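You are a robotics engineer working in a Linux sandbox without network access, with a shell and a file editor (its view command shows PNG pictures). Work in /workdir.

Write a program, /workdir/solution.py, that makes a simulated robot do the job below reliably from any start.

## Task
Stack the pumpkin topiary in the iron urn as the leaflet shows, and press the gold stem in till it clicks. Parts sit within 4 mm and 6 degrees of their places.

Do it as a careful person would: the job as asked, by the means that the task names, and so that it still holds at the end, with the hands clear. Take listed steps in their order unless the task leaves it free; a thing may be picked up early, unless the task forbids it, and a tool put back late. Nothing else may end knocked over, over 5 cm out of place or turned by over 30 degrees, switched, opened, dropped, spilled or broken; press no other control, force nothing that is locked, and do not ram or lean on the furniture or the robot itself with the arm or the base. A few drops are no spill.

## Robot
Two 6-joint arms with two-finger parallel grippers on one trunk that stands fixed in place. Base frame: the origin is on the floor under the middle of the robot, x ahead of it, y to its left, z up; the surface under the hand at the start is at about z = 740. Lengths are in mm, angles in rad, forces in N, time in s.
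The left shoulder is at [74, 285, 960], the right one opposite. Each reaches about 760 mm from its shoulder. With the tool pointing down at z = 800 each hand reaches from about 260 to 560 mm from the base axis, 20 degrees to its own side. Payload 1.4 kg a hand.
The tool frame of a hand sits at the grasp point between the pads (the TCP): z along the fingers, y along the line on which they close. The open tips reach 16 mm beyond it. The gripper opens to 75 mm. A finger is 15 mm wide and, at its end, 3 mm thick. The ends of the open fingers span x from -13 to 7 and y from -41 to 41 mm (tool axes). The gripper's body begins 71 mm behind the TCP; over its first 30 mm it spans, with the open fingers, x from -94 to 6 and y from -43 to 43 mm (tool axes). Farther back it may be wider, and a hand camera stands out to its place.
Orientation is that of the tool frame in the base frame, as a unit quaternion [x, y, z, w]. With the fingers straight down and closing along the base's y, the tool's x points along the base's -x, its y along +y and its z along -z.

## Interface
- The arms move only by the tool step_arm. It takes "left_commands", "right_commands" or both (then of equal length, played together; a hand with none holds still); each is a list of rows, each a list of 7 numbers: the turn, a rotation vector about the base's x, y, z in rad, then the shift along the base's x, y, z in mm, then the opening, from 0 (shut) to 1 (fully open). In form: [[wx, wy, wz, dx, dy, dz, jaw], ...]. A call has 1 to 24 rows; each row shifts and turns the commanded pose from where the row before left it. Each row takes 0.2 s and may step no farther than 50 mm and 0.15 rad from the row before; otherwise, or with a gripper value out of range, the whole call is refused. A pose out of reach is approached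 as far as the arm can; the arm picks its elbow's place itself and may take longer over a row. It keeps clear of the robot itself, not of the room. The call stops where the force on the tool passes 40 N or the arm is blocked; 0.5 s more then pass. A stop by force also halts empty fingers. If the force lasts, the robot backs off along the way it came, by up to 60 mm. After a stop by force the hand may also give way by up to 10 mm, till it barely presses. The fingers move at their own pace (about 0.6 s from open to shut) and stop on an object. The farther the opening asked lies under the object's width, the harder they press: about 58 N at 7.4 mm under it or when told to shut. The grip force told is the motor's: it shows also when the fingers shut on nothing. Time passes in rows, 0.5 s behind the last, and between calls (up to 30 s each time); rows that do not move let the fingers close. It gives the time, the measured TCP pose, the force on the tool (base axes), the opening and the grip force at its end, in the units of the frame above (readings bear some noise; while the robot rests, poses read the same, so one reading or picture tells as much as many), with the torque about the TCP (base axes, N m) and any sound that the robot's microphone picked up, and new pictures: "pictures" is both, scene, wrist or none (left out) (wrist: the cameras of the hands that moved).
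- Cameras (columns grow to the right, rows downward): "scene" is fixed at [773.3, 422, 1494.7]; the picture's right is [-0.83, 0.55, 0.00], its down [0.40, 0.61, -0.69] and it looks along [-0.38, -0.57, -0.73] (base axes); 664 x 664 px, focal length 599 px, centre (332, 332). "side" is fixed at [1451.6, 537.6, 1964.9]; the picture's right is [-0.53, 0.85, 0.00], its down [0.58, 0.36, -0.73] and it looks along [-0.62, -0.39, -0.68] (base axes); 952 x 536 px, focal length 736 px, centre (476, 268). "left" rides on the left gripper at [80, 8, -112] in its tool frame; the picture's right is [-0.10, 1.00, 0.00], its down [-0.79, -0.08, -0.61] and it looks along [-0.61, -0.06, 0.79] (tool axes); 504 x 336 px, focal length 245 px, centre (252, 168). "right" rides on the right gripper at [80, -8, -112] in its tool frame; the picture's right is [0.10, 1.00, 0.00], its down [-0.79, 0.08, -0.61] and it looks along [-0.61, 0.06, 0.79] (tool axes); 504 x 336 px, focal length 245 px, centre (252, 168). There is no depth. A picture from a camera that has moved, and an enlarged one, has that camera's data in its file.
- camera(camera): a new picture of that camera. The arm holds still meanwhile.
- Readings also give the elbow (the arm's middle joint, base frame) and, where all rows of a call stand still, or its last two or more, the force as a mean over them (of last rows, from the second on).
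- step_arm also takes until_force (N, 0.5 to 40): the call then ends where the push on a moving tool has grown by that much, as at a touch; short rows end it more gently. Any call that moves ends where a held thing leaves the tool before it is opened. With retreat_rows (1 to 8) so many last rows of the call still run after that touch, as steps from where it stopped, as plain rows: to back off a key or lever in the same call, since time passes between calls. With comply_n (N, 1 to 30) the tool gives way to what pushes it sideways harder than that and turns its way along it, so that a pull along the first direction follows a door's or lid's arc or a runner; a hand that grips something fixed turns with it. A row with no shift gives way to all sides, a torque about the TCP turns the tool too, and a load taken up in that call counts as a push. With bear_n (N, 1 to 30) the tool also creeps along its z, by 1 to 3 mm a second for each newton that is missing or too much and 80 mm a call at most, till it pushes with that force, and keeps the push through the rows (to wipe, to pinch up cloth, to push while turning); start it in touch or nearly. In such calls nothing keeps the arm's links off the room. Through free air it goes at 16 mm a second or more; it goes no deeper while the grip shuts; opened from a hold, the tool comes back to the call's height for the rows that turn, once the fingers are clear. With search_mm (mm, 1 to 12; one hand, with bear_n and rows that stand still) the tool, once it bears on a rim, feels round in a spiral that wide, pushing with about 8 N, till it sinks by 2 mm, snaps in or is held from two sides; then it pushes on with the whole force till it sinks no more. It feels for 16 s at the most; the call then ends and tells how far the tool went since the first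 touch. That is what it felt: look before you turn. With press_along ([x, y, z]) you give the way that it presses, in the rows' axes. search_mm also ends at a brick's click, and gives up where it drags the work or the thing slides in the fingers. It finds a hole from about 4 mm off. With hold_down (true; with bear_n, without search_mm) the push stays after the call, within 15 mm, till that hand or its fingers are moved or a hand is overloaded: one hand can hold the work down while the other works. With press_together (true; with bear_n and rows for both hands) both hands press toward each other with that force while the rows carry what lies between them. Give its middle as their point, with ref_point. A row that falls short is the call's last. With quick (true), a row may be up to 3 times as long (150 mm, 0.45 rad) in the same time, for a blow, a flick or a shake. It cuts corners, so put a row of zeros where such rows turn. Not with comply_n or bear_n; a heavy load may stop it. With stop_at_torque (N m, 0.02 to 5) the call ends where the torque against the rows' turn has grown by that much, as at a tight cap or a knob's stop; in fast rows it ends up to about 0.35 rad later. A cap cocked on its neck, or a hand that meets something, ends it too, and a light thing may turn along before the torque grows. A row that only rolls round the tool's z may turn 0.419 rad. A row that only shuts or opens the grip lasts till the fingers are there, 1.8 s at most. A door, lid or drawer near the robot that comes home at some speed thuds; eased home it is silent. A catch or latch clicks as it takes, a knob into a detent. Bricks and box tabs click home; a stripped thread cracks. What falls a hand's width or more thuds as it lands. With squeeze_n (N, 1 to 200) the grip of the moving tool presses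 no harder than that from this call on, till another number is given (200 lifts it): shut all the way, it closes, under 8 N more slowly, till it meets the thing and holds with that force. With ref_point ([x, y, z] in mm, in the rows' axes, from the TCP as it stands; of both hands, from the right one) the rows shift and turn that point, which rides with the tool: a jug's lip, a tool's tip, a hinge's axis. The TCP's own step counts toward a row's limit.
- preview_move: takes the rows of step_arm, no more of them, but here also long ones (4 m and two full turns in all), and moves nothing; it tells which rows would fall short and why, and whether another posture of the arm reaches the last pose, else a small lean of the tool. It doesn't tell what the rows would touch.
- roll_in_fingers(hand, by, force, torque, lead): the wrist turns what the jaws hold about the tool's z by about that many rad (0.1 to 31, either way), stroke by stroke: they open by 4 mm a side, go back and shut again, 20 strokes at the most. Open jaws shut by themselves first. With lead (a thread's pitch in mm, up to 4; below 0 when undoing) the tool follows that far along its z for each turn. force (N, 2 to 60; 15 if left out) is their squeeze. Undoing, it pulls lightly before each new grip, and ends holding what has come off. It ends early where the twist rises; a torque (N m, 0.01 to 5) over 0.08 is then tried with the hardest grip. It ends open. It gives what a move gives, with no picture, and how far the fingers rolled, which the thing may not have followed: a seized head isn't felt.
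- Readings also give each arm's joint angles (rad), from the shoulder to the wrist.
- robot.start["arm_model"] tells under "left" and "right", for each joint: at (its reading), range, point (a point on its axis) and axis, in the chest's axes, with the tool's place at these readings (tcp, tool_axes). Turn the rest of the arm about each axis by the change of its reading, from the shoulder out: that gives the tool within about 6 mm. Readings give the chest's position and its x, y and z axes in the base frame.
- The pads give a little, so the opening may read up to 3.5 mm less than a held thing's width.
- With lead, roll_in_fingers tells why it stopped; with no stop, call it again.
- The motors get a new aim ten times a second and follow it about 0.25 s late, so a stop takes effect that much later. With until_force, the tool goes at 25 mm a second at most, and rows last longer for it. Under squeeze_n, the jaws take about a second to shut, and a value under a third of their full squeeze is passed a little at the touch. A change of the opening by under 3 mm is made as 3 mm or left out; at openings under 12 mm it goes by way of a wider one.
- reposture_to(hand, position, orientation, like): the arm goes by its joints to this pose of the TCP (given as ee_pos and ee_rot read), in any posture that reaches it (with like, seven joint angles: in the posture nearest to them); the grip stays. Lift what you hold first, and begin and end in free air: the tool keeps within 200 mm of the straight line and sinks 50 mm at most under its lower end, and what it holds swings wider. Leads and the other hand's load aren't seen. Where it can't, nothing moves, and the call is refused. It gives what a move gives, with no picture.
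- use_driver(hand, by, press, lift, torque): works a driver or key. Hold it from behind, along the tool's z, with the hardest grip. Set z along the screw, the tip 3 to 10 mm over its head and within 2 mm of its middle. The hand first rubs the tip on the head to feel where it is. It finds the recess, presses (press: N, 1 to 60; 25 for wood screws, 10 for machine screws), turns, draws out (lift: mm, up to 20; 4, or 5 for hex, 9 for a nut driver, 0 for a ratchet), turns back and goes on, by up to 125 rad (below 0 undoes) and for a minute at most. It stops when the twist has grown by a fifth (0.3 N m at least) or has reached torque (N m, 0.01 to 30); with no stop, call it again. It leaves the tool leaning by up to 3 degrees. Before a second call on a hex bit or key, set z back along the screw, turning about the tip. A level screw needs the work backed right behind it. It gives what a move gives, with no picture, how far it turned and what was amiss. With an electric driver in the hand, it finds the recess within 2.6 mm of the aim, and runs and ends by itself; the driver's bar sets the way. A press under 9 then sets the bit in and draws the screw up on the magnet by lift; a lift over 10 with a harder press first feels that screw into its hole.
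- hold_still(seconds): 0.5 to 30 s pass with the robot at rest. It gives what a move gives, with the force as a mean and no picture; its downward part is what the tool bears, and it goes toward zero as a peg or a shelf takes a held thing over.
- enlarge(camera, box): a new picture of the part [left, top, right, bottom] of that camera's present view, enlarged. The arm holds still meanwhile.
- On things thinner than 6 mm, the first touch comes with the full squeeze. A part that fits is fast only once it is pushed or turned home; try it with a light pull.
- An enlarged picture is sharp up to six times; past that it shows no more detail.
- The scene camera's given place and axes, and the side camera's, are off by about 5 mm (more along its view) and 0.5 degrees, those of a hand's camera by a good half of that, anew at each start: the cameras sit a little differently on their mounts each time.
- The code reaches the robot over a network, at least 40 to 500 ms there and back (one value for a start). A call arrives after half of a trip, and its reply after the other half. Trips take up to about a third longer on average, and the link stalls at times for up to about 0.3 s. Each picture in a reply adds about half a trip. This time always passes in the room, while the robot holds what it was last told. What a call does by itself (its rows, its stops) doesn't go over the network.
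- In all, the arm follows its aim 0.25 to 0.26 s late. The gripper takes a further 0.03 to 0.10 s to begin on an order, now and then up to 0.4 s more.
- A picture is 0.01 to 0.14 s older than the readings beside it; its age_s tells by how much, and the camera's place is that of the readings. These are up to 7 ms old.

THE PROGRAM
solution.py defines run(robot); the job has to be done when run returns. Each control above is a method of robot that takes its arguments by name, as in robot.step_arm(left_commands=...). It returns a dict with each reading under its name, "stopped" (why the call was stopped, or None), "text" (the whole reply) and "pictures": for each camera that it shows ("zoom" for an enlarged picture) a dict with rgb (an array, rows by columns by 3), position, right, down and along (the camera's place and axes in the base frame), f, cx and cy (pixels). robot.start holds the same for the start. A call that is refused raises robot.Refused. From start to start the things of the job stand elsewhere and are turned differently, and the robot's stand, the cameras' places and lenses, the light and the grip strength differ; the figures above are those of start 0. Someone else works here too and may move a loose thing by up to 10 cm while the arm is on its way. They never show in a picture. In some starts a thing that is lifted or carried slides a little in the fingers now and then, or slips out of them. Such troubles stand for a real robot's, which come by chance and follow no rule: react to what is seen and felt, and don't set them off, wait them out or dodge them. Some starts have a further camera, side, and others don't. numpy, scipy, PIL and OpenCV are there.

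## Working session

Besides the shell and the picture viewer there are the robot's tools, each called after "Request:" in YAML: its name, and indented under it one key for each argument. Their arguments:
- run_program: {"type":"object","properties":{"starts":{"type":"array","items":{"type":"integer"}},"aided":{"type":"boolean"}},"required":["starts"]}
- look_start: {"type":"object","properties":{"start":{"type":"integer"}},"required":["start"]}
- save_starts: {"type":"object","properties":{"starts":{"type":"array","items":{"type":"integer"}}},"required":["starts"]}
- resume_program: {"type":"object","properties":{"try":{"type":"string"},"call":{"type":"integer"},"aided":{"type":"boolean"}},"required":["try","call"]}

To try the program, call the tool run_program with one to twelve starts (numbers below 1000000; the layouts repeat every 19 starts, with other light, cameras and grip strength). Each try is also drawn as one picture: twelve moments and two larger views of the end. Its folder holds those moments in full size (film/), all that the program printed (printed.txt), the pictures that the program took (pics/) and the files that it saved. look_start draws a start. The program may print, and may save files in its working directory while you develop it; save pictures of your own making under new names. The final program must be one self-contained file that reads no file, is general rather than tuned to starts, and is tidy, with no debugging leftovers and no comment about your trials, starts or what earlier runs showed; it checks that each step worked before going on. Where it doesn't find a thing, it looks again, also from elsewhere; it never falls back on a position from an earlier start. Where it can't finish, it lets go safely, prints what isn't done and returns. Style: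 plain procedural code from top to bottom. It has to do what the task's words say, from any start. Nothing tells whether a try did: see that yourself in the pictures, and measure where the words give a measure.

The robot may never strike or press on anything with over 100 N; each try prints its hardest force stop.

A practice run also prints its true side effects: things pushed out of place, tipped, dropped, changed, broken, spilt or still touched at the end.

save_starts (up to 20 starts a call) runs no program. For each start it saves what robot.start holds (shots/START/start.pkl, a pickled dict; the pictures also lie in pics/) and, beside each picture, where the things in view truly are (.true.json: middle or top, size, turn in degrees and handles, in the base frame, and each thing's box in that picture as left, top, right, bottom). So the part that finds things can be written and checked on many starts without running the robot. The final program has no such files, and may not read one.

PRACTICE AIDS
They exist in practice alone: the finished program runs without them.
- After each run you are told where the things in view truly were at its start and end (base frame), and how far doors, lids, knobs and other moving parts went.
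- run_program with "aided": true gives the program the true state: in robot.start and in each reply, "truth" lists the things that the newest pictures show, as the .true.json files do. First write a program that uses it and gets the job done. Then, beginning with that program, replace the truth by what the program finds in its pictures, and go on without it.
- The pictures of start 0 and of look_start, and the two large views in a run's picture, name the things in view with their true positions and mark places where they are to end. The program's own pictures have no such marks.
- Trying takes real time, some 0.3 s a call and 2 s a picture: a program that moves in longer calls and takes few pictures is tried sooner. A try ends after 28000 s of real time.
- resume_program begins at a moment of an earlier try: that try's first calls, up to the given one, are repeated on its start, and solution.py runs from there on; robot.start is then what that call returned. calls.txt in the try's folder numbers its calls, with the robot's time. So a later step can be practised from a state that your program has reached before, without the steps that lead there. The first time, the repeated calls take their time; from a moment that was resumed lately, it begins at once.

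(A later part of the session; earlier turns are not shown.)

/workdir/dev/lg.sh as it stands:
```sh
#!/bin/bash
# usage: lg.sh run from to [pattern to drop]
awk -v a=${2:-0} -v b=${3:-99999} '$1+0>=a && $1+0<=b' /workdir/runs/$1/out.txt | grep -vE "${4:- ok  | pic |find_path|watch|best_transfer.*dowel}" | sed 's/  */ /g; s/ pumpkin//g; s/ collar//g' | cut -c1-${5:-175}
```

```bash
cd /workdir && for s in 40 43 44 47 49 51 53 54 55; do echo -n "$s: "; grep "misfit gold" runs/014_start$s/out.txt | tail -1 | cut -c1-120;  grep "< line_up" runs/014_start$s/out.txt | tail -1 | cut -c1-120; done; dev/lg.sh 014_start49 655 700 ' ok  (red|yel|ora|whi|bro|urn|dow)| pic |find_path|watch| step ' 150 | tail -42
```

```text
40:  647.6  - misfit gold stem 278 = 0.39 P[  0.3  -1.5 277.9]/1/-2 e[-0.4 -1.   0.3] t1/0 
 605.4      < line_up = P[ 405.8   92.7 1018.1]/0/146  
43:  873.8  - misfit gold stem 278 = 0.37 P[ -0.4   0.7 276.7]/1/8 e[-0.8  1.4 -0.9] t1/0 
 829.2      < line_up = P[ 332.6  111.2 1018.1]/0/61  
44:  740.9  - misfit gold stem 278 = 0.34 P[  1.   -0.  277.5]/2/-1 e[-0.9 -4.2  0.1] t1/0 
 700.8      < line_up = P[ 436.7   39.7 1018.4]/0/82  
47:  691.8  - misfit gold stem 278 = 0.78 P[  2.   -2.3 277.4]/1/-4 e[-3.5  5.3 -0.1] t0/0 
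 654.1      < line_up = P[ 371.7   15.8 1018.2]/0/168  
49:  689.2  - misfit gold stem 278 = 1.37 P[  0.4  -0.3 277.4]/8/5 e[ 1.3  7.7 -0.1] t8/0 
 648.7      < line_up = P[ 470.7  280.  1018.3]/0/143  
51:  688.6  - misfit gold stem 278 = 0.55 P[  2.   -1.  277.9]/1/-2 e[-2.5 -0.8  0.5] t1/0 
 650.1      < line_up = P[ 463.4   64.5 1018.2]/0/73  
53: 1765.2  - misfit gold stem 278 = 0.80 P[  3.2   0.4 278.1]/2/46 e[4.  5.  0.4] t1/0 
1719.1      < line_up = P[ 640.1  113.  1018. ]/0/179  
54: 1041.3  - misfit gold stem 278 = 0.60 P[  2.2   1.  277.9]/2/1 e[-4.7 -0.1  0.4] t1/0 
 970.3      < line_up = P[ 474.2  -11.3 1018.2]/0/121  
55: 1340.1  - misfit gold stem 278 = 0.86 P[  1.9   2.8 277.6]/1/25 e[-1.   4.4  0.1] t0/0 
1296.4      < line_up = P[ 555.7   32.9 1018.2]/0/102  
 675.4 ok gold stem + sup 0.56 col 0.39 sur 2.4 sh 0.46 e[ 1.2 11. -3.7] t3/3
 675.4 NO green + sup 0.81 col 0.67 sur 43.8 sh 0.98 e[ 1.1 12.2 -4.7] t3/3
 675.4 NO gold stem + sup 0.53 col 0.65 sur 28.1 sh 0.37 e[ 1.2 11.1 -3.4] t3/3
 675.4 NO brown + sup 0.26 col 0.34 sur 15.3 sh 0.65 e[ 3. 9.4 -0.9] t1/2
 675.4 NO green + sup 0.76 col 0.76 sur 47.2 sh 0.75 e[ 1.1 12.2 -4.7] t3/3
 675.4 ok gold stem + sup 0.71 col 0.85 sur 19.9 sh 0.37 e[ 2.7 8.7 -1.9] t7/3
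 675.4 NO brown + sup 0.09 col 0.32 sur 5.4 sh 0.45 e[ 2.7 8.8 -0.9] t1/2
 675.4 NO orange + sup 0.40 col 0.44 sur 1.3 sh 0.19 e[ 1.6 10. -0.3] t5/0
 675.4 NO white + sup 0.36 col 0.25 sur 1.5 sh 0.19 e[ 1. 8.9 -0.3] t2/2
 675.4 ok green sup 0.71 col 0.76 sur 6.9 sh 0.63 e[ 1.7 10. -4.9] t3/3
 675.4 ok gold stem sup 0.66 col 0.65 sur 10.4 sh 0.76 e[ 0.9 9.8 -0.4] t7/3
 675.4 - cross_check left gold stem green = [3, 1] 
 675.4 < centre_top = None 
 678.3 - set_jaw left 25.00 = None tcp [ 458.1 272.4 1038. ] F [-0.9, 0.6, 0.4] open 24.8 
 679.9 - reach left P[ 436.4 262.3 1063.4]/93/-110 3 = True miss [-1.6 0.4 -1.8 0.2 0.3 0.3] 
 679.9 < insert = True [2.2s]
 679.9 ok green sup 0.69 col 0.87 sur 11.4 sh 0.46 e[ 2.8 7.1 -1. ] t3/0
 679.9 ok gold stem + sup 0.54 col 0.84 sur 7.0 sh 0.71 e[1.5 8.5 0.7] t6/0
 679.9 ok green + sup 0.78 col 0.67 sur 8.7 sh 1.00 e[ 1.3 7. -1.3] t2/0
 679.9 ok gold stem + sup 0.68 col 0.86 sur 8.3 sh 0.80 e[1.5 8.6 0.5] t5/0
 679.9 - cross_check left gold stem = [2] 
 689.2 - travel left [ 0.79 -0.58 1.98 1.13 -1.02 -1.32] = True tcp [ 284.3 375.8 1117.5] F [0.4, -1.0, -1.7] open 24.8 
 689.2 < add_part = True [6.3s]
 689.2 NO brown + sup 0.27 col 0.31 sur 1.4 sh 0.67 e[ 1.7 6.8 -1.6] t2/0
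 689.2 ok green sup 0.76 col 0.84 sur 8.8 sh 0.83 e[ 1.1 6. -1.3] t2/0
 689.2 ok gold stem sup 0.74 col 0.94 sur 8.1 sh 0.87 e[1.2 7.8 0.2] t5/0
 689.2 ok green sup 0.88 col 0.53 sur 0.9 sh 1.00 e[ 1. 6. -1.2] t2/0
 689.2 ok gold stem sup 0.71 col 0.52 sur 0.9 sh 0.77 e[1.2 7.8 0.2] t5/0
 689.2 ok green sup 0.80 col 0.70 sur 0.4 sh 0.84 e[ 1. 5.9 -1.2] t2/0
 689.2 ok gold stem sup 0.72 col 0.78 sur 4.4 sh 0.74 e[1.2 7.7 0.1] t5/0
 689.2 NO brown + sup 0.14 col 0.33 sur 1.4 sh 0.69 e[ 2.7 6.3 -1.8] t2/0
 689.2 NO white + sup 0.30 col 0.22 sur 2.7 sh 0.28 e[ 2.1 5.4 -0.7] t2/0
 689.2 ok green + sup 0.73 col 0.91 sur 5.3 sh 0.87 e[ 1.5 7. -1.3] t2/0
 689.2 ok gold stem + sup 0.66 col 0.90 sur 14.1 sh 1.00 e[ 1.3 7.7 -0.1] t8/0
 689.2 - misfit red 98 = 0.45 P[ 0.9 -1.2 97. ]/0/-119 e[ 2.6 6.2 -0.7] t0/0 
 689.2 - misfit orange 112 = 0.74 P[ 1.3 0.9 111.5]/4/-72 e[ 1.4 6.8 -0.3] t4/0 
 689.2 - misfit yellow 164 = 0.43 P[ 0.8 -0.5 162.5]/0/-120 e[ 2.2 6.7 -1.2] t0/0 
 689.2 - misfit white 178 = 0.46 P[ -0.4 1.4 177. ]/3/-112 e[ 2.1 5.6 -0.7] t2/0 
 689.2 - misfit brown 224 = 0.58 P[ -1.1 -0.1 222. ]/2/-137 e[ 2.7 6.5 -1.8] t2/0 
 689.2 - misfit green 238 = 0.45 P[ -0.8 0.4 236.4]/2/-106 e[ 1.5 7. -1.3] t2/0 
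 689.2 - misfit gold stem 278 = 1.37 P[ 0.4 -0.3 277.4]/8/5 e[ 1.3 7.7 -0.1] t8/0 
 689.2 errors {'left joints': array([-0.2, 0.1, 0.6, -2.2, 1. , 3.1]), 'left sag': array([ 0. , 0.4, 0.1, 0.5, -0.4, 0. ]), 'right joints': array([ 0.
```

```bash
cd /workdir; ls; ls parts dev; wc -l parts/*; cat mk.sh
```

```text
dev
exp
mk.sh
parts
pics
runs
shots
solution.py
src
start0
v
dev:
P.json
ST.pkl
a1.py
a2.py
a3.py
a4.py
am.py
c1.py
col.pkl
f1.py
f2.py
f3.py
f4.py
fr2.py
fr3.py
fric.py
g1.py
g2.py
g3.py
g4.py
geo.py
hooks.py
lg.sh
lib.py
ls.py
ls2.py
m.py
mkx.sh
o1.txt
o2.txt
o4.txt
o8.txt
p1.py
ps.py
r1.py
r2.py
r3.py
r4.py
rp.py
s1.py
s2.py
sf.py
shape.py
st_006_start4.pkl
st_006_start8.pkl
stations.py
stem.sh
sum.py
t1.py
t2.py
t3.py
t4.py
t5.py
t6.py
vw.py
xp.py
xq.py

parts:
1_base.py
2_shapes.py
3_estimate.py
4_vision.py
5_find.py
6_plan.py
7_move.py
8_job.py
  130 parts/1_base.py
  149 parts/2_shapes.py
  185 parts/3_estimate.py
  306 parts/4_vision.py
   92 parts/5_find.py
  360 parts/6_plan.py
  144 parts/7_move.py
  409 parts/8_job.py
 1775 total
#!/bin/bash
cd /workdir; python - "$@" <<'P'
import glob,sys
s="\n\n".join(open(f).read().rstrip("\n")+"\n" for f in sorted(glob.glob('parts/[0-9]_*.py')))
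for f in sys.argv[1:]: s+=open(f'dev/{f}.py').read()
open('solution.py','w').write(s)
P
```

```bash
cd /workdir; cat parts/1_base.py parts/2_shapes.py parts/3_estimate.py
```

```text
"""Stack the pumpkin topiary in its iron urn and press the gold stem in till it clicks.

The arms' readings are degrees off, so the program keeps one joint estimate (a Kalman filter)
of the arms' errors, the cameras' places and the parts' poses. It refines that estimate by
fitting the parts' outlines to its pictures, and plans each grasp and path against it.
Lengths are in mm, angles in rad, and a pose is a 4 x 4 matrix.
"""
import re

import cv2
import numpy as np
from numpy.linalg import inv, norm
from scipy.spatial import ConvexHull
from scipy.spatial.transform import Rotation

DEG = np.pi / 180
TABLE = 740.0
SIDE = {"left": 1.0, "right": -1.0}
OTHER = {"left": "right", "right": "left"}
X, Y, Z = 0, 1, 2


# ---------------------------------------------------------------- geometry

def pose(rotation, position):
    result = np.eye(4)
    result[:3, :3], result[:3, 3] = rotation, position
    return result


def shift(x=0.0, y=0.0, z=0.0):
    """A pure shift; arrays give a stack of poses."""
    offset = np.stack(np.broadcast_arrays(x, y, z), -1)
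    result = np.zeros(offset.shape[:-1] + (4, 4)) + np.eye(4)
    result[..., :3, 3] = offset
    return result


def spin(axis, angle):
    """A pure turn about X, Y or Z; an array gives a stack of poses."""
    result = np.zeros(np.shape(angle) + (4, 4)) + np.eye(4)
    i, j = (axis + 1) % 3, (axis + 2) % 3
    result[..., i, i] = result[..., j, j] = np.cos(angle)
    result[..., j, i], result[..., i, j] = np.sin(angle), -np.sin(angle)
    return result


def carry(frame, points):
    """Points given in a frame (or a stack of frames), seen from outside it."""
    return np.asarray(points) @ np.swapaxes(frame[..., :3, :3], -1, -2) + frame[..., None, :3, 3]


def nudged(start, step):
    """The pose shifted by step[:3] and turned about its own origin by step[3:]."""
    return pose(Rotation.from_rotvec(step[3:]).as_matrix() @ start[:3, :3], start[:3, 3] + step[:3])


def gap(start, end):
    """The step that nudges one pose onto another."""
    turn = Rotation.from_matrix(end[:3, :3] @ start[:3, :3].T).as_rotvec()
    return np.r_[end[:3, 3] - start[:3, 3], turn]


def heading(frame):
    return np.arctan2(frame[1, 0], frame[0, 0])


def lean(frame):
    return np.arccos(np.clip(frame[..., 2, 2], -1, 1))


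def crossing(vector):
    x, y, z = vector
    return np.array([[0, -z, y], [z, 0, -x], [-y, x, 0]])


def grid(*axes):
    """All combinations of the values, as one flat array for each axis."""
    return [values.ravel() for values in np.meshgrid(*axes, indexing="ij")]


# ---------------------------------------------------------------- the arms

DOWN = np.diag([-1.0, 1.0, -1.0, 1.0])
UPPER_ARM, FOREARM, FOREARM_RISE, WRIST = 264.0, 245.0, 60.0, 74.0
FLANGE = shift(-44, 0, -166.3) @ DOWN
JOINT_AXES = (Z, Y, Y, Y, X, Z)
JOINT_LOW = np.array([-2.0, -1.5, 0.42, -1.535, -1.4, -2.059])
JOINT_HIGH = np.array([2.0, 2.059, 3.0, 1.535, 1.4, 2.059])
JOINT_STIFFNESS = np.array([80, 80, 80, 10, 10, 10]) * 1000.0     # N mm per rad
FULL_OPENING = 75.0


def shoulder(hand):
    return shift(60, 300 * SIDE[hand], 960)


def link_frames(joints):
    """The frames of the six links and of the tool, from the shoulder."""
    mounts = (shift(), shift(20), shift(0, 0, UPPER_ARM) @ spin(Y, -np.pi / 2),
              shift(FOREARM, 0, FOREARM_RISE) @ spin(Y, -np.pi / 2), shift(0, 0, -WRIST), shift())
    frames = [np.eye(4)]
    for i, (mount, axis) in enumerate(zip(mounts, JOINT_AXES)):
        frames.append(frames[-1] @ mount @ spin(axis, joints[..., i]))
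    return np.stack(frames[1:] + [frames[-1] @ FLANGE], -3)


def solve_joints(tool):
    """The joint angles that put the tool at a pose given from the shoulder; NaN if too far."""
    wrist = tool @ inv(FLANGE)
    x, y, z = np.moveaxis(wrist[..., :3, 3], -1, 0)
    swing = np.arctan2(y, x)
    local = spin(Z, -swing) @ wrist
    pitch = np.arctan2(local[..., 0, 2], local[..., 2, 2])
    out, up = np.hypot(x, y) - 20 + WRIST * np.sin(pitch), z + WRIST * np.cos(pitch)
    fore = np.hypot(FOREARM, FOREARM_RISE)
    cosine = (out ** 2 + up ** 2 - UPPER_ARM ** 2 - fore ** 2) / (2 * UPPER_ARM * fore)
    bend = np.arccos(np.where(np.abs(cosine) <= 1, cosine, np.nan))
    lift = np.arctan2(out, up) - np.arctan2(fore * np.sin(bend), UPPER_ARM + fore * cosine)
    elbow = bend + np.arctan2(FOREARM_RISE, FOREARM)
    return np.stack([swing, lift, elbow, pitch + np.pi - lift - elbow,
                     -np.arcsin(np.clip(local[..., 1, 2], -1, 1)),
                     np.arctan2(local[..., 1, 0], local[..., 1, 1])], -1)


def spare(joints):
    """How far the joints are from their nearest limit; below zero if out of reach."""
    return np.nan_to_num(np.minimum(joints - JOINT_LOW, JOINT_HIGH - joints).min(-1), nan=-1.0)


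# ---------------------------------------------------------------- shapes

def skin(rings, creases=(), plain=(), painted=None):
    """A closed mesh over a stack of rings.

    Its outline is fitted to pictures, except on the plain bands; the creases are rings that
    show even inside the outline; the painted bands (all, if not told) have the thing's colour.
    """
    count, around = rings.shape[:2]
    band, step = grid(np.arange(count - 1), np.arange(around))
    a, b = band * around + step, band * around + (step + 1) % around
    faces = np.r_[np.c_[a, b, b + around], np.c_[a, b + around, a + around]]
    upper = len(a)
    edges = np.r_[np.c_[b, b + around, a, upper + b], np.c_[a, b + around, upper + a, a],
                  np.c_[a, b, a, upper + a - around]]
    used = ~np.isin(band, plain)
    crease = np.r_[np.zeros(2 * upper, bool), np.isin(band, creases)]
    keep = crease | np.r_[used, used, used & (band > 0) & ~np.isin(band - 1, plain)]
    paint = np.tile(used if painted is None else np.isin(band, painted), 3)
    return {"points": rings.reshape(-1, 3), "faces": faces, "edges": edges[keep],
            "crease": crease[keep], "paint": paint[keep]}


def joined(*meshes):
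    points = np.cumsum([0] + [len(mesh["points"]) for mesh in meshes])
    faces = np.cumsum([0] + [len(mesh["faces"]) for mesh in meshes])
    offsets = {"faces": points, "edges": np.c_[points, points, faces, faces]}
    return {key: np.concatenate([mesh[key] + offsets[key][i] if key in offsets else mesh[key]
                                 for i, mesh in enumerate(meshes)]) for key in meshes[0]}


def lathe(profile, around=48):
    """Rings of a round shape, from (radius, height) pairs."""
    radius, height = np.array(profile, float).T
    radius, angle = np.maximum(radius, 0.05), np.arange(around) * 2 * np.pi / around
    return np.stack([np.outer(radius, np.cos(angle)), np.outer(radius, np.sin(angle)),
                     np.outer(height, np.ones(around))], -1)


def slab(sections):
    """Rings of a closed shape, from rectangles given as (x0, x1, y0, y1, z)."""
    rings = np.array([[(x1, y1, z), (x0, y1, z), (x0, y0, z), (x1, y0, z)]
                      for x0, x1, y0, y1, z in sections], float)
    first, last = (0.99 * ring.mean(0) + 0.01 * ring for ring in (rings[0], rings[-1]))
    return np.r_[[first], rings, [last]]


def block(half_x, half_y, bottom, top):
    return slab([(-half_x, half_x, -half_y, half_y, z) for z in (bottom, top)])


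def urn_mesh():
    bowl = [(0, 12), (33, 12), (33, 16), (16, 28), (16, 40), (34, 55), (42, 72), (43, 89.5),
            (49.8, 89.5), (49.8, 92.6), (44, 92.6), (44, 92), (41.6, 92), (40.6, 93.5), (36, 95.9),
            (22, 97.2), (6, 97.8), (5.05, 96.8), (5.05, 80), (0, 80)]
    return joined(skin(lathe(bowl, 60), creases=[12, 17], plain=[*range(7), 10, 11, 17, 18],
                       painted=range(12, 16)),
                  skin(block(41.7, 41.7, 0, 14.6), painted=()))


def collar_mesh(radius):
    hub = [(5.6, 0), (18.2, 0), (18.2, 12), (16.5, 14), (5.9, 14), (5.6, 13.2), (5.6, 0)]
    half = np.array([(1, 0), (0.752, 0.126), (0.745, 0.22), (0.471, 0.135), (0.576, 0.309),
                     (0.531, 0.386), (0.3, 0.347), (0, 0.15)]) * (radius - 15) + (15, 0)
    rim = np.c_[np.r_[half[:0:-1] * (1, -1), half], np.full(15, 2.55)]
    core = 0.99 * np.array([0.3 * radius + 10.5, 0, 2.55]) + 0.01 * rim
    pieces = [skin(lathe(hub, 36), creases=[5], plain=[0, 5], painted=())]
    for angle in np.arange(6) * 60 * DEG:
        leaf = skin(carry(spin(Z, angle), [core - (0, 0, 0.3), rim, core + (0, 0, 0.3)]))
        ends = leaf["edges"][:, :2]
        outer = ((ends >= 17) & (ends <= 27)).all(1)
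        pieces.append({**leaf, **{key: leaf[key][outer] for key in ("edges", "crease", "paint")}})
    return joined(*pieces)


def pumpkin_mesh(radius, height, hole):
    side = np.array([(0.3, 0), (0.556, 0.02), (0.674, 0.059), (0.777, 0.117), (0.865, 0.191),
                     (0.934, 0.28), (0.981, 0.387), (1, 0.5), (0.987, 0.604), (0.947, 0.698),
                     (0.885, 0.783), (0.801, 0.86), (0.688, 0.927), (0.558, 0.977), (0.426, 1),
                     (0.305, 1)]) * (radius, height)
    bore = [(hole, height - 0.7), (hole - 0.5, height - 2), (hole - 0.5, height - 12)]
    rings = lathe(np.r_[[(0, 1)], side, bore, [(0, height - 12)]], 60)
    rings[1:17, :, :2] *= 1 - np.tile([0, 0.013, 0.042, 0.089, 0.042, 0.013], 10)[:, None]
    return skin(rings, creases=[17], plain=[17, 18, 19])


def stem_mesh():
    """The stem from its round sections as (x, z, radius, slant); z = 0 lies under its flange."""
    sections = [(0, -10.9, 0, 0), (0, -10.9, 2.45, 0), (0, -10.15, 3.2, 0), (0, 0, 3.2, 0),
                (0, 0, 9.7, 0), (0, 2.2, 9.7, 0), (0, 2.3, 8.6, 0), (0, 7, 6.6, 0),
                (0.2, 13, 5.75, 0.14), (1.1, 20, 5.65, 0.3), (3.5, 27, 5.35, 0.51),
                (6.55, 30.9, 5.3, 0.65), (6.55, 30.9, 0, 0.65)]
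    return skin(np.array([carry(shift(x, 0, z) @ spin(Y, slant), lathe([(radius, 0)], 20)[0])
                          for x, z, radius, slant in sections]))


FINGER_SECTIONS = np.array([(-94, 6.6, 2.8, 27, -62), (-50.3, 6.6, 1.9, 18, -38),
                            (-28.9, 6.6, 1, 7.2, -12.4), (-6.8, 6.6, 0, 2.4, 14),
                            (-4.6, 5.6, 0.4, 2.3, 15.5)])


def fingers_mesh(opening):
    """Both fingers in the tool frame; only their tapered ends are fitted."""
    x0, x1, inner, outer, z = FINGER_SECTIONS.T
    inner, outer = inner + opening / 2, outer + opening / 2
    return joined(*[skin(slab(np.c_[x0, x1, y0, y1, z]), plain=[0, 1])
                    for y0, y1 in ((inner, outer), (-outer, -inner))])


LEAFLET_FACE = spin(X, -27 * DEG)
MESHES = {
    "urn": urn_mesh(),
    "red collar": collar_mesh(59.0),
    "yellow collar": collar_mesh(53.1),
    "brown collar": collar_mesh(46.7),
    "orange pumpkin": pumpkin_mesh(32.5, 52, 5.3),
    "white pumpkin": pumpkin_mesh(28.0, 46, 5.3),
    "green pumpkin": pumpkin_mesh(23.4, 40, 3.8),
    "dowel holder": skin(block(79.7, 24.8, 0, 21.6)),
    "stem rest": skin(lathe([(4, 0), (20, 0), (20, 15.7), (4, 15.7), (4, 0)]), [3], [3]),
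    "gold stem": stem_mesh(),
    "leaflet": skin(carry(LEAFLET_FACE, block(210, 1, 0, 297))),
}
DOWELS = ("first dowel", "second dowel", "third dowel")
for dowel in DOWELS:
    MESHES[dowel] = skin(lathe([(0, 0), (3.3, 0), (4.9, 1.6), (4.9, 45.4), (3.3, 47), (0, 47)], 24))


def arm_balls(hand, opening):
    """Balls that cover an arm, as rows of (link, x, y, z, radius); link 6 is the tool."""
    finger = [(-3.5, 1.4, 13.5, 1.8), (5, 1.4, 13.5, 1.8), (-15, 2.7, 0, 3), (-5, 2.7, 2, 3),
              (4, 2.7, 0, 3), (-27, 4.3, -14, 4.5), (-12, 4.3, -14, 4.5), (3, 4.3, -14, 4.5),
              (-41, 8, -32, 9), (-20, 8, -32, 9), (0, 8, -32, 9), (-60, 14, -56, 16),
              (-33, 14, -56, 16), (-6, 14, -56, 16), (-82, 14, -66, 17)]
    balls = [(6, x, side * (y + opening / 2), z, r) for x, y, z, r in finger for side in (1, -1)]
    balls += [(6, x, y, -82, 22) for x in (-76, -44, -12) for y in (-28, 0, 28)]
    balls += [(6, x, 6 * SIDE[hand], -126, 12) for x in (10, 35, 60)]
    balls += [(6, 88, 9 * SIDE[hand], -122, 15), (6, -47, 0, -115, 40), (6, -44, 0, -145, 36),
              (6, -44, 0, -175, 42), (3, 0, 0, 0, 50), (3, 0, 0, -37, 45), (3, 45, 0, -74, 45)]
    balls += [(2, x, 0, 60, 42) for x in (20, 75, 130, 185)]
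    balls += [(2, 0, 0, 0, 50)] + [(1, 0, 0, z, 45) for z in (66, 132, 198)]
    return np.array(balls)


GRIPPER_BODY = skin(slab([(-94, 6, -44, 44, z) for z in (-95, -66)]))
PLATFORM, PLATFORM_HALF = shift(40, 0, 840), (120, 430, 30)
PLATFORM_MESH = skin(block(120, 430, -30, 30))


# ---------------------------------------------------------------- the joint estimate

THINGS = tuple(MESHES)
CAMERAS = ("scene", "side", "left", "right")
TOOL = {hand: hand + " tool" for hand in SIDE}
UNKNOWNS = THINGS + CAMERAS + tuple(f"{hand} {part}" for hand in SIDE
                                    for part in ("base", "joints", "sag", "tool"))
SLOT = {name: slice(6 * i, 6 * i + 6) for i, name in enumerate(UNKNOWNS)}

now = {}        # the robot and its latest readings
lenses = {}     # camera -> the focal length, centre and size of its whole picture
poses = {}      # frame -> its pose in its parent; things that are not found yet have none
parents = {}    # frame -> the frame that carries it, or None for the room
errors = {}     # an arm's joint offsets, and how much its joints sag under weight
covariance = np.zeros((6 * len(UNKNOWNS),) * 2)


def doubt(across, along, tilt, turn):
    """Standard deviations of a pose: mm across and along z, degrees of tilt and of turn."""
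    return np.array([across, across, along, tilt * DEG, tilt * DEG, turn * DEG])


TOOL_PLAY = doubt(0.55, 0.55, 0.2, 0.2)


def loosen(name, deviations):
    covariance[SLOT[name], SLOT[name]] += np.diag(np.square(deviations))


def assume(name, local, parent, deviations):
    """Start a frame's estimate afresh."""
    poses[name], parents[name] = local, parent
    covariance[SLOT[name]] = covariance[:, SLOT[name]] = 0
    loosen(name, deviations)


def camera_pose(picture):
    u, _, v = np.linalg.svd(np.c_[picture["right"], picture["down"], picture["along"]])
    return pose(u @ v, picture["position"])


def read_pose(hand):
    return pose(Rotation.from_quat(now[hand + "_ee_rot"]).as_matrix(), now[hand + "_ee_pos"])


def read_joints(hand):
    """The joint angles as read; the tool's pose tells them with more digits than the list."""
    listed = np.array(now[hand + "_joint angles"])[[0, 1, 3, 4, 5, 6]] - (0, 0, 0, 0, np.pi / 2, 0)
    listed *= (-SIDE[hand], 1, 1, 1, SIDE[hand], SIDE[hand])
    solved = solve_joints(inv(shoulder(hand)) @ read_pose(hand))
    return solved if np.abs(solved - listed).max() < 0.03 else listed


def begin(robot):
    for table in (now, lenses, poses, parents, errors):
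        table.clear()
    covariance[:] = 0
    now.update(robot.start, robot=robot, clicked=False, failed={})
    now.update({hand + " jaw": FULL_OPENING for hand in SIDE})
    for camera, picture in robot.start["pictures"].items():
        lenses[camera] = {"f": picture["f"], "centre": np.array([picture["cx"], picture["cy"]]),
                          "size": np.array(picture["rgb"].shape[1::-1])}
        if camera in SIDE:
            mount = inv(read_pose(camera)) @ camera_pose(picture)
            assume(camera, mount, TOOL[camera], doubt(3, 3.5, 0.35, 0.35))
        else:
            assume(camera, camera_pose(picture), None, doubt(6, 7, 0.5, 0.5))
    for hand in SIDE:
        assume(hand + " base", shoulder(hand), None, doubt(8, 8, 1.0, 0.5))
        assume(TOOL[hand], np.eye(4), hand + " base", TOOL_PLAY)
        errors[hand + " joints"], errors[hand + " sag"] = np.zeros(6), np.zeros(6)
        loosen(hand + " joints", np.array([1.2, 1.5, 1.5, 3, 2.5, 4.5]) * DEG)
        loosen(hand + " sag", np.array([0, 0.5, 0.5, 1, 1, 0]) * DEG)


def take_readings(reply):
    """Note a reply. What is known of a tool's play fades as the tool moves on."""
    before = {hand: read_pose(hand) for hand in SIDE}
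    now.update(reply)
    now["clicked"] |= bool(re.search("heard:.*(snap|click)", reply["text"]))
    for hand, tool in TOOL.items():
        step = gap(before[hand], read_pose(hand))
        moved = norm(step[:3]) + 250 * norm(step[3:])
        if moved > 1:
            kept = np.exp(-moved / 200) * 0.97
            poses[tool] = nudged(np.eye(4), kept * gap(np.eye(4), poses[tool]))
            covariance[SLOT[tool]] *= kept
            covariance[:, SLOT[tool]] *= kept
            loosen(tool, TOOL_PLAY * np.sqrt(1 - kept ** 2))
    return reply


def joint_axes(links):
    return np.stack([links[..., i, :3, axis] for i, axis in enumerate(JOINT_AXES)], -2)


def levers(joints):
    """The lever of the gripper's weight about each joint, in units of 300 mm."""
    links = link_frames(joints)
    arms = carry(links[..., 6, :, :], [(-44, 0, -100)]) - links[..., :6, :3, 3]
    return np.cross(arms, joint_axes(links))[..., 2] / 300


def joint_error(hand, joints):
    return errors[hand + " joints"] + errors[hand + " sag"] * levers(joints)


def true_links(hand, joints):
    return poses[hand + " base"] @ link_frames(joints + joint_error(hand, joints))


def joints_for(hand, tool):
    """The joint readings at which the tool truly stands at this pose."""
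    true = solve_joints(inv(poses[hand + " base"]) @ tool @ inv(poses[TOOL[hand]]))
    return true - joint_error(hand, true - errors[hand + " joints"])


def twist_of(parent, frame):
    """How a frame's six unknowns move it in the room, as a twist about the room's origin."""
    axes = parent[:3, :3]
    return np.block([[axes, crossing(frame[:3, 3]) @ axes], [np.zeros((3, 3)), axes]])


def locate(name):
    """A frame's pose in the room, and its twist for a change of each unknown."""
    if name is None:
        return np.eye(4), np.zeros((6, len(covariance)))
    parent, twists = locate(parents[name])
    if name in TOOL.values():
        hand = name.split()[0]
        joints = read_joints(hand)
        links = true_links(hand, joints)
        axes, parent = joint_axes(links), links[6]
        twists[:, SLOT[hand + " joints"]] = np.c_[np.cross(links[:6, :3, 3], axes), axes].T
        twists[:, SLOT[hand + " sag"]] = twists[:, SLOT[hand + " joints"]] * levers(joints)
    frame = parent @ poses[name]
    twists[:, SLOT[name]] = twist_of(parent, frame)
    return frame, twists


def where(name):
    return locate(name)[0]


def relative(name, reference):
    """A frame's pose in another one, and the nudge it gets from a change of each unknown."""
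    (frame, twists), (base, base_twists) = locate(name), locate(reference)
    return inv(base) @ frame, inv(twist_of(base, frame)) @ (twists - base_twists)


def hand_over(name, parent):
    """From now on the thing moves with another parent; it stays where it is."""
    poses[name], nudges = relative(name, parent)
    parents[name] = parent
    covariance[SLOT[name]] = nudges @ covariance
    covariance[:, SLOT[name]] = covariance @ nudges.T


def absorb(name, reference, seen, weight, pull, noise):
    """Take in a measured relative pose, given by its fit's normal equations at `seen`."""
    applied = np.zeros(len(covariance))
    for _ in range(3):
        expected, nudges = relative(name, reference)
        spread = covariance @ nudges.T
        soften = inv(np.eye(6) + weight @ (nudges @ spread + noise))
        total = spread @ soften @ (weight @ (gap(expected, seen) + nudges @ applied) + pull)
        for frame in poses:
            poses[frame] = nudged(poses[frame], (total - applied)[SLOT[frame]])
        for key in errors:
            errors[key] += (total - applied)[SLOT[key]]
        applied = total
    learned = spread @ soften @ weight @ spread.T
    covariance[:] -= (learned + learned.T) / 2


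def found():
    return [name for name in THINGS if name in poses and parents[name] in (None, *poses)]


def balls_at(hand, joints, balls):
    """The centres of an arm's balls in the room, for one posture or a stack of them."""
    frames = true_links(hand, joints)[..., balls[:, 0].astype(int), :, :]
    return (frames[..., :3, :3] @ balls[:, 1:4, None])[..., 0] + frames[..., :3, 3]
```

```bash
cd /workdir; cat parts/6_plan.py
```

```text
# ---------------------------------------------------------------- room to move

FINGER_BALLS = 30
random = np.random.default_rng(0)


def extent(name):
    """A thing's greatest radius, and the heights of its foot and its top."""
    points = MESHES[name]["points"]
    return norm(points[:, :2], axis=1).max(), points[:, 2].min(), points[:, 2].max()


def prism(frame, bottom, top, radius=0.0, half_x=0.0, half_y=0.0):
    """An upright box with rounded sides: a cylinder, or a plain box."""
    return inv(frame @ shift(0, 0, (bottom + top) / 2)), (half_x, half_y, (top - bottom) / 2, radius)


def bulk(name):
    frame, (radius, foot, top) = where(name), extent(name)
    if name == "leaflet":
        return [prism(frame @ LEAFLET_FACE, -5, 310, 10, 210, 0),
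                prism(frame @ shift(0, 135, 0), 0, 140, 10, 210, 65)]
    return {"urn": [prism(frame, 0, top, 50), prism(frame, 0, 15, 0, 42, 42)],
            "collar": [prism(frame, 0, 2.8, radius), prism(frame, 0, top, 18.2)],
            "pumpkin": [prism(frame, 0, top, 0.8 * radius), prism(frame, 0, 0.85 * top, radius)],
            "holder": [prism(frame, 0, top, 0, 80, 25)],
            "stem": [prism(frame @ shift(2, 0, 0), foot, top, 10, 2)],
            }.get(kind(name), [prism(frame, foot, top, radius)])


def distances(points, prisms):
    """How far each point is from the nearest of the prisms."""
    points = points.astype(np.float32)
    nearest = np.full(points.shape[:-1], 999, np.float32)
    for frame, (half_x, half_y, half_z, radius) in prisms:
        x, y, z = np.moveaxis(np.abs(carry(frame.astype(np.float32), points)), -1, 0)
        out = np.hypot(np.maximum(x - half_x, 0), np.maximum(y - half_y, 0)) - radius
        nearest = np.minimum(nearest, np.hypot(np.maximum(out, 0), np.maximum(z - half_z, 0)))
    return nearest


def held(hand):
    return next((name for name in found() if parents[name] == TOOL[hand]), None)


def obstacles(*ignored):
    """What an arm has to avoid, as prisms and as balls (x, y, z, radius): the things alone."""
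    return [piece for name in found() if name not in ignored for piece in bulk(name)], np.zeros((0, 4))


def claim(hand, joints):
    """The balls that an arm claims in one or more postures."""
    balls = arm_balls(hand, FULL_OPENING)
    balls = balls[(balls[:, 4] > 10) | (balls[:, 3] > 10)]
    centres = balls_at(hand, joints, balls).reshape(-1, 3)
    return np.c_[centres, np.resize(balls[:, 4] + 20, len(centres))]


def surroundings(hand, ignored=None, ahead=()):
    """The things and the other arm, where it is and in the postures that it has ahead."""
    postures = np.array([read_joints(OTHER[hand]), *ahead])
    return obstacles(ignored, held(hand))[0], claim(OTHER[hand], postures)


def load_balls(hand):
    """Balls that cover what the hand holds."""
    name = held(hand)
    if name is None:
        return np.zeros((0, 5))
    radius, foot, top = extent(name)
    if kind(name) == "collar":
        angle = np.arange(12) * 30 * DEG
        centres, size = np.c_[np.cos(angle), np.sin(angle), 0 * angle] * (radius - 6) + (0, 0, 3), 6
    elif kind(name) == "pumpkin":
        centres, size = [(0, 0, top / 2)], radius
    else:
        size = min(radius, 10)
        centres = [(0, 0, z) for z in np.linspace(foot + size / 2, top - size / 2, 4)]
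    return np.array([(6, *centre, size) for centre in carry(poses[name], centres)])


def clearances(hand, joints, balls, around):
    """For a stack of postures: each ball's centre, and its room to all but the table."""
    prisms, others, sizes = around[0], around[1][:, :3], around[1][:, 3]
    centres, outer = balls_at(hand, joints, balls), balls[:, 0] >= 3
    room = distances(centres, prisms)
    squares = (centres ** 2).sum(-1)[..., None] + (others ** 2).sum(-1) - 2 * centres @ others.T
    room = np.minimum(room, (np.sqrt(np.abs(squares)) - sizes).min(-1, initial=999))
    # The robot keeps clear of itself by its readings, so both those and the true pose count.
    stand = [prism(PLATFORM, -30, 30, 0, 120, 430), prism(shift(-40), 870, 1600, 35)]
    column = [prism(shoulder(hand), -90, 40, 48)]
    links = shoulder(hand) @ link_frames(joints)
    frames = links[:, balls[:, 0].astype(int)]
    as_read = (frames[..., :3, :3] @ balls[:, 1:4, None])[..., 0] + frames[..., :3, 3]
    as_true = carry(shoulder(hand) @ inv(poses[hand + " base"]), centres)
    for points in (as_read, as_true):
        room = np.minimum(room, distances(points, stand) - 2)
        upper_arm = distances(carry(inv(links[:, 1]), points), [prism(shift(), 0, UPPER_ARM, 40)])
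        own = np.minimum(distances(points, column), upper_arm)
        room = np.where(outer, np.minimum(room, own), room)
    return centres, room - balls[:, 4]


def find_path(hand, goal, direct):
    """Postures from the present one to the goal with room between them, or None."""
    start, around = read_joints(hand), surroundings(hand)
    balls = np.r_[arm_balls(hand, now[hand + "_opening"]), load_balls(hand)]

    def room_at(joints):
        centres, room = clearances(hand, joints, balls, around)
        return centres, np.minimum(room, centres[..., 2] - balls[:, 4] - TABLE)

    ends, end_room = room_at(np.array([start, goal]))

    def roomy(joints):
        """Near the two ends the arm may be about as close to things as it is there."""
        centres, room = room_at(joints)
        away = norm(centres - ends[:, None], axis=-1)
        allowed = np.minimum(0.8 * end_room[:, None], 15) - 2 + 0.08 * away
        return (room > np.minimum(allowed.min(0), 22)).all(1)

    def length(a, b):
        return np.abs(b - a) @ (450, 450, 350, 200, 170, 110)

    def free(a, b):
        return roomy(np.linspace(a, b, int(length(a, b) / 22) + 2)).all()

    if direct and free(start, goal):
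        return [start, goal]
    vias = start + random.beta(0.5, 0.5, (1500, 1)) * (goal - start)
    vias += random.normal((0, -0.2, 0, 0, 0, 0), 0.4, (1500, 6)) * random.uniform(0.15, 1.3, (1500, 1))
    vias = vias[(spare(vias) > 0.03) & (vias[:, 2] > 0.75)]
    vias = vias[roomy(vias)][:300]
    trees = [[start]], [[goal]]
    vias = vias[np.argsort(length(start, vias) + length(vias, goal))]
    for count, via in enumerate(np.r_[vias[:180:3], vias]):
        joins = []
        for tree in trees:
            near = tree[:1] + sorted(tree[1:], key=lambda path: length(path[-1], via))[:2 * (count > 60)]
            joins.append(next((path + [via] for path in near if free(path[-1], via)), None))
            tree += [joins[-1]] * bool(joins[-1])
        if all(joins):
            path, short = joins[0] + joins[1][-2::-1], [0]
            while short[-1] < len(path) - 1:
                last, skips = short[-1], range(len(path) - 1, short[-1] + 1, -1)
                short.append(next((i for i in skips if i - last < len(path) - 1
                                   and free(path[last], path[i])), last + 1))
            return [path[i] for i in short]
    return None


def strain(joints):
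    """The cost of a posture: near a joint's limit, swung aside, stretched or with a bent wrist."""
    margins = np.minimum(joints - JOINT_LOW, JOINT_HIGH - joints)
    cost = (np.clip(1 - margins / 0.35, 0, None) ** 2).sum(-1)
    cost += joints ** 2 @ (0.15, 0, 0, 0, 0.3, 0.1)
    cost += np.minimum(joints[..., 2:3] - (1.3, 0.8), 0) ** 2 @ (0.4, 10)
    return np.where(spare(joints) > 0.03, cost, np.inf)


def cheapest(costs, count):
    return np.argsort(costs)[:min(count, np.isfinite(costs).sum())]


def viewpoints(hand, target, keep_off, ahead):
    """High postures on the arm's own side, best first, from which its camera sees the target."""
    spots = random.uniform((170, 60, 980), (520, 650, 1280), (5000, 3)) * (1, SIDE[hand], 1)
    ray = target - spots
    frames = (shift(*spots.T) @ spin(Z, np.arctan2(ray[:, 1], ray[:, 0]))
              @ spin(Y, np.arctan2(norm(ray[:, :2], axis=1), ray[:, 2]))
              @ spin(Z, np.pi / 2 + random.uniform(-1.2, 1.2, len(ray))) @ spin(X, -19 * DEG))
    joints = joints_for(hand, frames @ inv(poses[hand]))
    balls = np.r_[arm_balls(hand, FULL_OPENING), load_balls(hand)]
    aside = np.minimum(-SIDE[hand] * ray[:, 1] - 300, SIDE[hand] * spots[:, 1] - 260)
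    costs = strain(joints) + norm(ray, axis=1) / 400 + spots[:, 2] / 500 + np.maximum(-aside, 0) / 100
    joints = joints[cheapest(costs, 900)]
    if len(joints):
        centres, room = clearances(hand, joints, balls, surroundings(hand, None, ahead))
        apart = norm(centres[..., :2] - target[:2], axis=-1) - balls[:, 4]
        joints = joints[(room.min(1) > 36) & (apart.min(1) > keep_off)
                        & ((centres[..., 2] - balls[:, 4]).min(1) > TABLE + 130)]
    return joints


# ---------------------------------------------------------------- choosing grasps

def grip_width(name):
    return {"dowel": 9.8, "collar": 36.0, "stem": 13.0}.get(kind(name), 2 * extent(name)[0])


def open_width(name):
    return min(FULL_OPENING, grip_width(name) + (12 if kind(name) == "stem" else 18))


def hover_height(name):
    return 0.5 * extent(name)[2] + 33 if kind(name) == "pumpkin" else 40.0


def grasps(hand, name):
    """Tool poses in the thing's frame that pinch it across its axis, each with a cost."""
    slopes, cants, depths = np.arange(-60, 95, 4), [0], [10.0]
    if kind(name) == "pumpkin":
        slopes, cants, depths = np.arange(-60, 95, 6), [-26, -14, 0, 14, 26], [5.0]
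    elif kind(name) != "collar":
        slopes, depths = np.arange(-150, 155, 5), [8.5, 11, 13.5]
    rises = [-10.5, 0, 4] if kind(name) == "stem" else [0]
    azimuth, slope, cant, depth, rise = grid(np.arange(0, 360, 9) * DEG, slopes * DEG,
                                             np.array(cants) * DEG, depths, rises)
    height = {"dowel": 32.0, "stem": 12.5 + rise, "pumpkin": extent(name)[2] / 2 + 1,
              "collar": 4.4 + 5.5 * np.cos(slope) + 6 * np.abs(np.sin(slope))}[kind(name)]
    tools = (shift(0, 0, height) @ spin(Z, azimuth) @ spin(X, cant) @ spin(Y, -slope) @ DOWN
             @ shift(-0.5, 0, -depth))
    liked = 70 * DEG if kind(name) == "stem" else 27 * DEG
    costs = (slope - liked) ** 2 + 12 * cant ** 2 + 0.15 * (depth - depths[0])
    if kind(name) == "stem":
        # Either the pads keep clear of the flange or, just to move the stem, they take it by that.
        pad = np.linspace([(6.6, 0, 15), (0, 0, 15), (-6.8, 0, 14)],
                          [(6.6, 0, -12), (-11, 0, -12), (-29, 0, -12)], 10).reshape(-1, 3)
        room = distances(carry(tools, pad), [prism(shift(), -11, 3.5, 9.7)]).min(1)
        by_neck = np.where(room > 0.5, 0.05 * rise + 2 * np.clip(1 - room / 2.5, 0, 1) ** 2, np.inf)
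        costs += np.where(rise < 0, 5, by_neck)
    for grasp in now["failed"].get((hand, name), ()):
        costs += 0.5 * np.exp(-((tools - grasp)[:, :3, :3] ** 2).sum((1, 2)) / 0.4)
    return tools, costs


def way_out(tools, height):
    """Where open fingers withdraw to: up, and back along the tool."""
    return shift(0, 0, 0.6 * height) @ tools @ shift(0, 0, -0.6 * height)


def pick_stations(name, tools):
    """The grasp, a pose straight over it, and the one where the hand arrives and leaves."""
    height = hover_height(name)
    top = way_out(tools, height) if kind(name) == "dowel" else shift(0, 0, height) @ tools
    return [tools, shift(0, 0, 0.5 * height) @ tools, top]


def place_stations(name, tools, entry):
    return [tools, shift(0, 0, entry + 14) @ tools, way_out(tools, hover_height(name))]


def station_costs(hand, name, stations, around=None):
    """The cost of bringing the hand to each row of stations; room counts if `around` is given."""
    cost, postures = np.zeros(len(stations[0])), []
    closing = np.abs(stations[0][:, 2, 1])
    cost[(closing > 0.45) | (stations[0][:, 2, 2] > 0.4)] = np.inf
    if kind(name) in ("dowel", "stem"):
        cost += 25 * closing ** 2
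    for tools in stations:
        usable = np.isfinite(cost)
        postures.append(np.zeros((len(cost), 6)))
        postures[-1][usable] = joints_for(hand, tools[usable])
        cost[usable] += strain(postures[-1][usable]) / len(stations)
    for joints in postures if around else ():
        usable = np.isfinite(cost)
        if usable.any():
            balls = arm_balls(hand, open_width(name))
            centres, room = clearances(hand, joints[usable], balls, around)
            over_table = centres[..., 2] - balls[:, 4] - TABLE
            # A fingertip that touches the table at first rises again as the fingers shut.
            over_table[:, :FINGER_BALLS] += 4 * closing[usable, None]
            wide = np.minimum(room, over_table)[:, FINGER_BALLS:].min(1)
            fine = room[:, :FINGER_BALLS].min(1)
            tight = np.clip(1 - wide / 25, 0, 1) ** 2 + np.clip(1 - fine / 6, 0, 1) ** 2
            blocked = np.minimum(room, over_table).min(1) < 0.4
            cost[usable] += np.where(blocked, np.inf, tight)
    return cost


def placing_costs(hand, name, tools, seats, entry, around):
    """For each grasp: the cost of putting the thing at the best of the seats, and that seat."""
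    frames, penalties = seats
    rough = [station_costs(hand, name, place_stations(name, frame @ tools, entry)) for frame in frames]
    tried = np.argsort(rough + penalties[:, None], 0)[:max(1, 2000 // len(tools))]
    stations = place_stations(name, (frames[tried] @ tools).reshape(-1, 4, 4), entry)
    costs = station_costs(hand, name, stations, around).reshape(tried.shape) + penalties[tried]
    return costs.min(0), frames[tried[costs.argmin(0), np.arange(len(tools))]]


def picking_costs(hand, name, start, tools, costs, around, count):
    """The grasps' costs with that of the pick added; only the likeliest are checked for room."""
    rough = costs + station_costs(hand, name, pick_stations(name, start @ tools))
    usable, total = cheapest(rough, count), np.full(len(costs), np.inf)
    if len(usable):
        stations = pick_stations(name, start @ tools[usable])
        total[usable] = costs[usable] + station_costs(hand, name, stations, around)
    return total


def seats_at(name, frame, lax=False):
    """The poses that the leaflet allows at a place, and if lax slightly worse ones; with costs."""
    yaws = np.arange(0, 359 * DEG, SYMMETRY[kind(name)] or 20 * DEG)
    exact = frame @ spin(Z, yaws)
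    if not lax:
        return exact, np.zeros(len(exact))
    yaw, toward = grid(yaws, np.arange(0, 360, 45) * DEG)
    tilted = frame @ spin(Z, toward) @ spin(Y, 3 * DEG) @ spin(Z, yaw - toward)
    turned = frame @ spin(Z, np.arange(7, 360, 15) * DEG)
    return np.r_[exact, tilted, turned], np.repeat([0, 2, 6], [len(exact), len(tilted), len(turned)])


def free_spots(name, count):
    """Poses at which the thing could rest on a free part of the table, among the others."""
    spots = random.uniform(now["area"].min_bound, now["area"].max_bound, (30 * count, 2))
    inside = (np.c_[spots, np.ones(len(spots))] @ now["area"].equations.T < 0).all(1)
    spots = np.c_[spots, np.full(len(spots), TABLE + 10)][inside]
    others = [piece for other in found() if other != name for piece in bulk(other)]
    spots = spots[distances(spots, others) > max(extent(name)[0], 25) + 20][:count]
    rests = np.array([attitude for attitude, _ in attitudes(name)])
    yaw, roll = random.uniform(0, 2 * np.pi, (2, len(spots)))
    return (shift(spots[:, 0], spots[:, 1], TABLE) @ spin(Z, yaw)
            @ rests[random.integers(len(rests), size=len(spots))]
            @ spin(Z, roll * (kind(name) == "dowel")))


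def best_transfer(name, seats, entry):
    """The best single grasp that takes the thing to a seat, as (cost, hand, grasp, None)."""
    plans, around = [(np.inf, None, None, None)], obstacles(name)
    for hand in SIDE:
        tools, costs = grasps(hand, name)
        picking = picking_costs(hand, name, where(name), tools, costs, around, 1500)
        usable = cheapest(picking, 900)
        if len(usable):
            total = picking[usable] + placing_costs(hand, name, tools[usable], seats, entry, around)[0]
            plans.append((total.min(), hand, tools[usable[total.argmin()]], None))
    return min(plans, key=lambda plan: plan[0])


def best_detour(name, seats, entry):
    """The best way to lay the thing down for a better grasp, as (cost, hand, grasp, spot)."""
    spots, around = free_spots(name, 200), obstacles(name)
    onward, plans = np.full(len(spots), np.inf), [(np.inf, None, None, None)]
    for hand in SIDE:
        tools, costs = grasps(hand, name)
        costs = costs + placing_costs(hand, name, tools, seats, entry, around)[0]
        tools, costs = tools[np.isfinite(costs)], costs[np.isfinite(costs)]
        for i, spot in enumerate(spots):
            onward[i] = picking_costs(hand, name, spot, tools, costs, around, 40).min(initial=onward[i])
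    for hand in SIDE:
        tools, costs = grasps(hand, name)
        picking = picking_costs(hand, name, where(name), tools, 0.3 * costs, around, 1500)
        usable = cheapest(picking, 150)
        for i in cheapest(onward, 80 if len(usable) else 0):
            there = (spots[i:i + 1], np.zeros(1))
            total = picking[usable] + placing_costs(hand, name, tools[usable], there, 16, around)[0]
            cost = onward[i] + total.min() / 2 + 0.8
            plans.append((cost, hand, tools[usable[total.argmin()]], spots[i]))
    return min(plans, key=lambda plan: plan[0])


def best_plan(name, place, entry):
    """The next move that brings the thing toward its place; if there is none, at infinite cost."""
    plans = []
    for planner, lax, enough in ((best_transfer, False, 2.5), (best_detour, False, 4),
                                 (best_transfer, True, 9), (best_detour, True, np.inf)):
        plans.append(planner(name, seats_at(name, place, lax), entry))
        if min(plan[0] for plan in plans) < enough:
            break
    return min(plans, key=lambda plan: plan[0])
```

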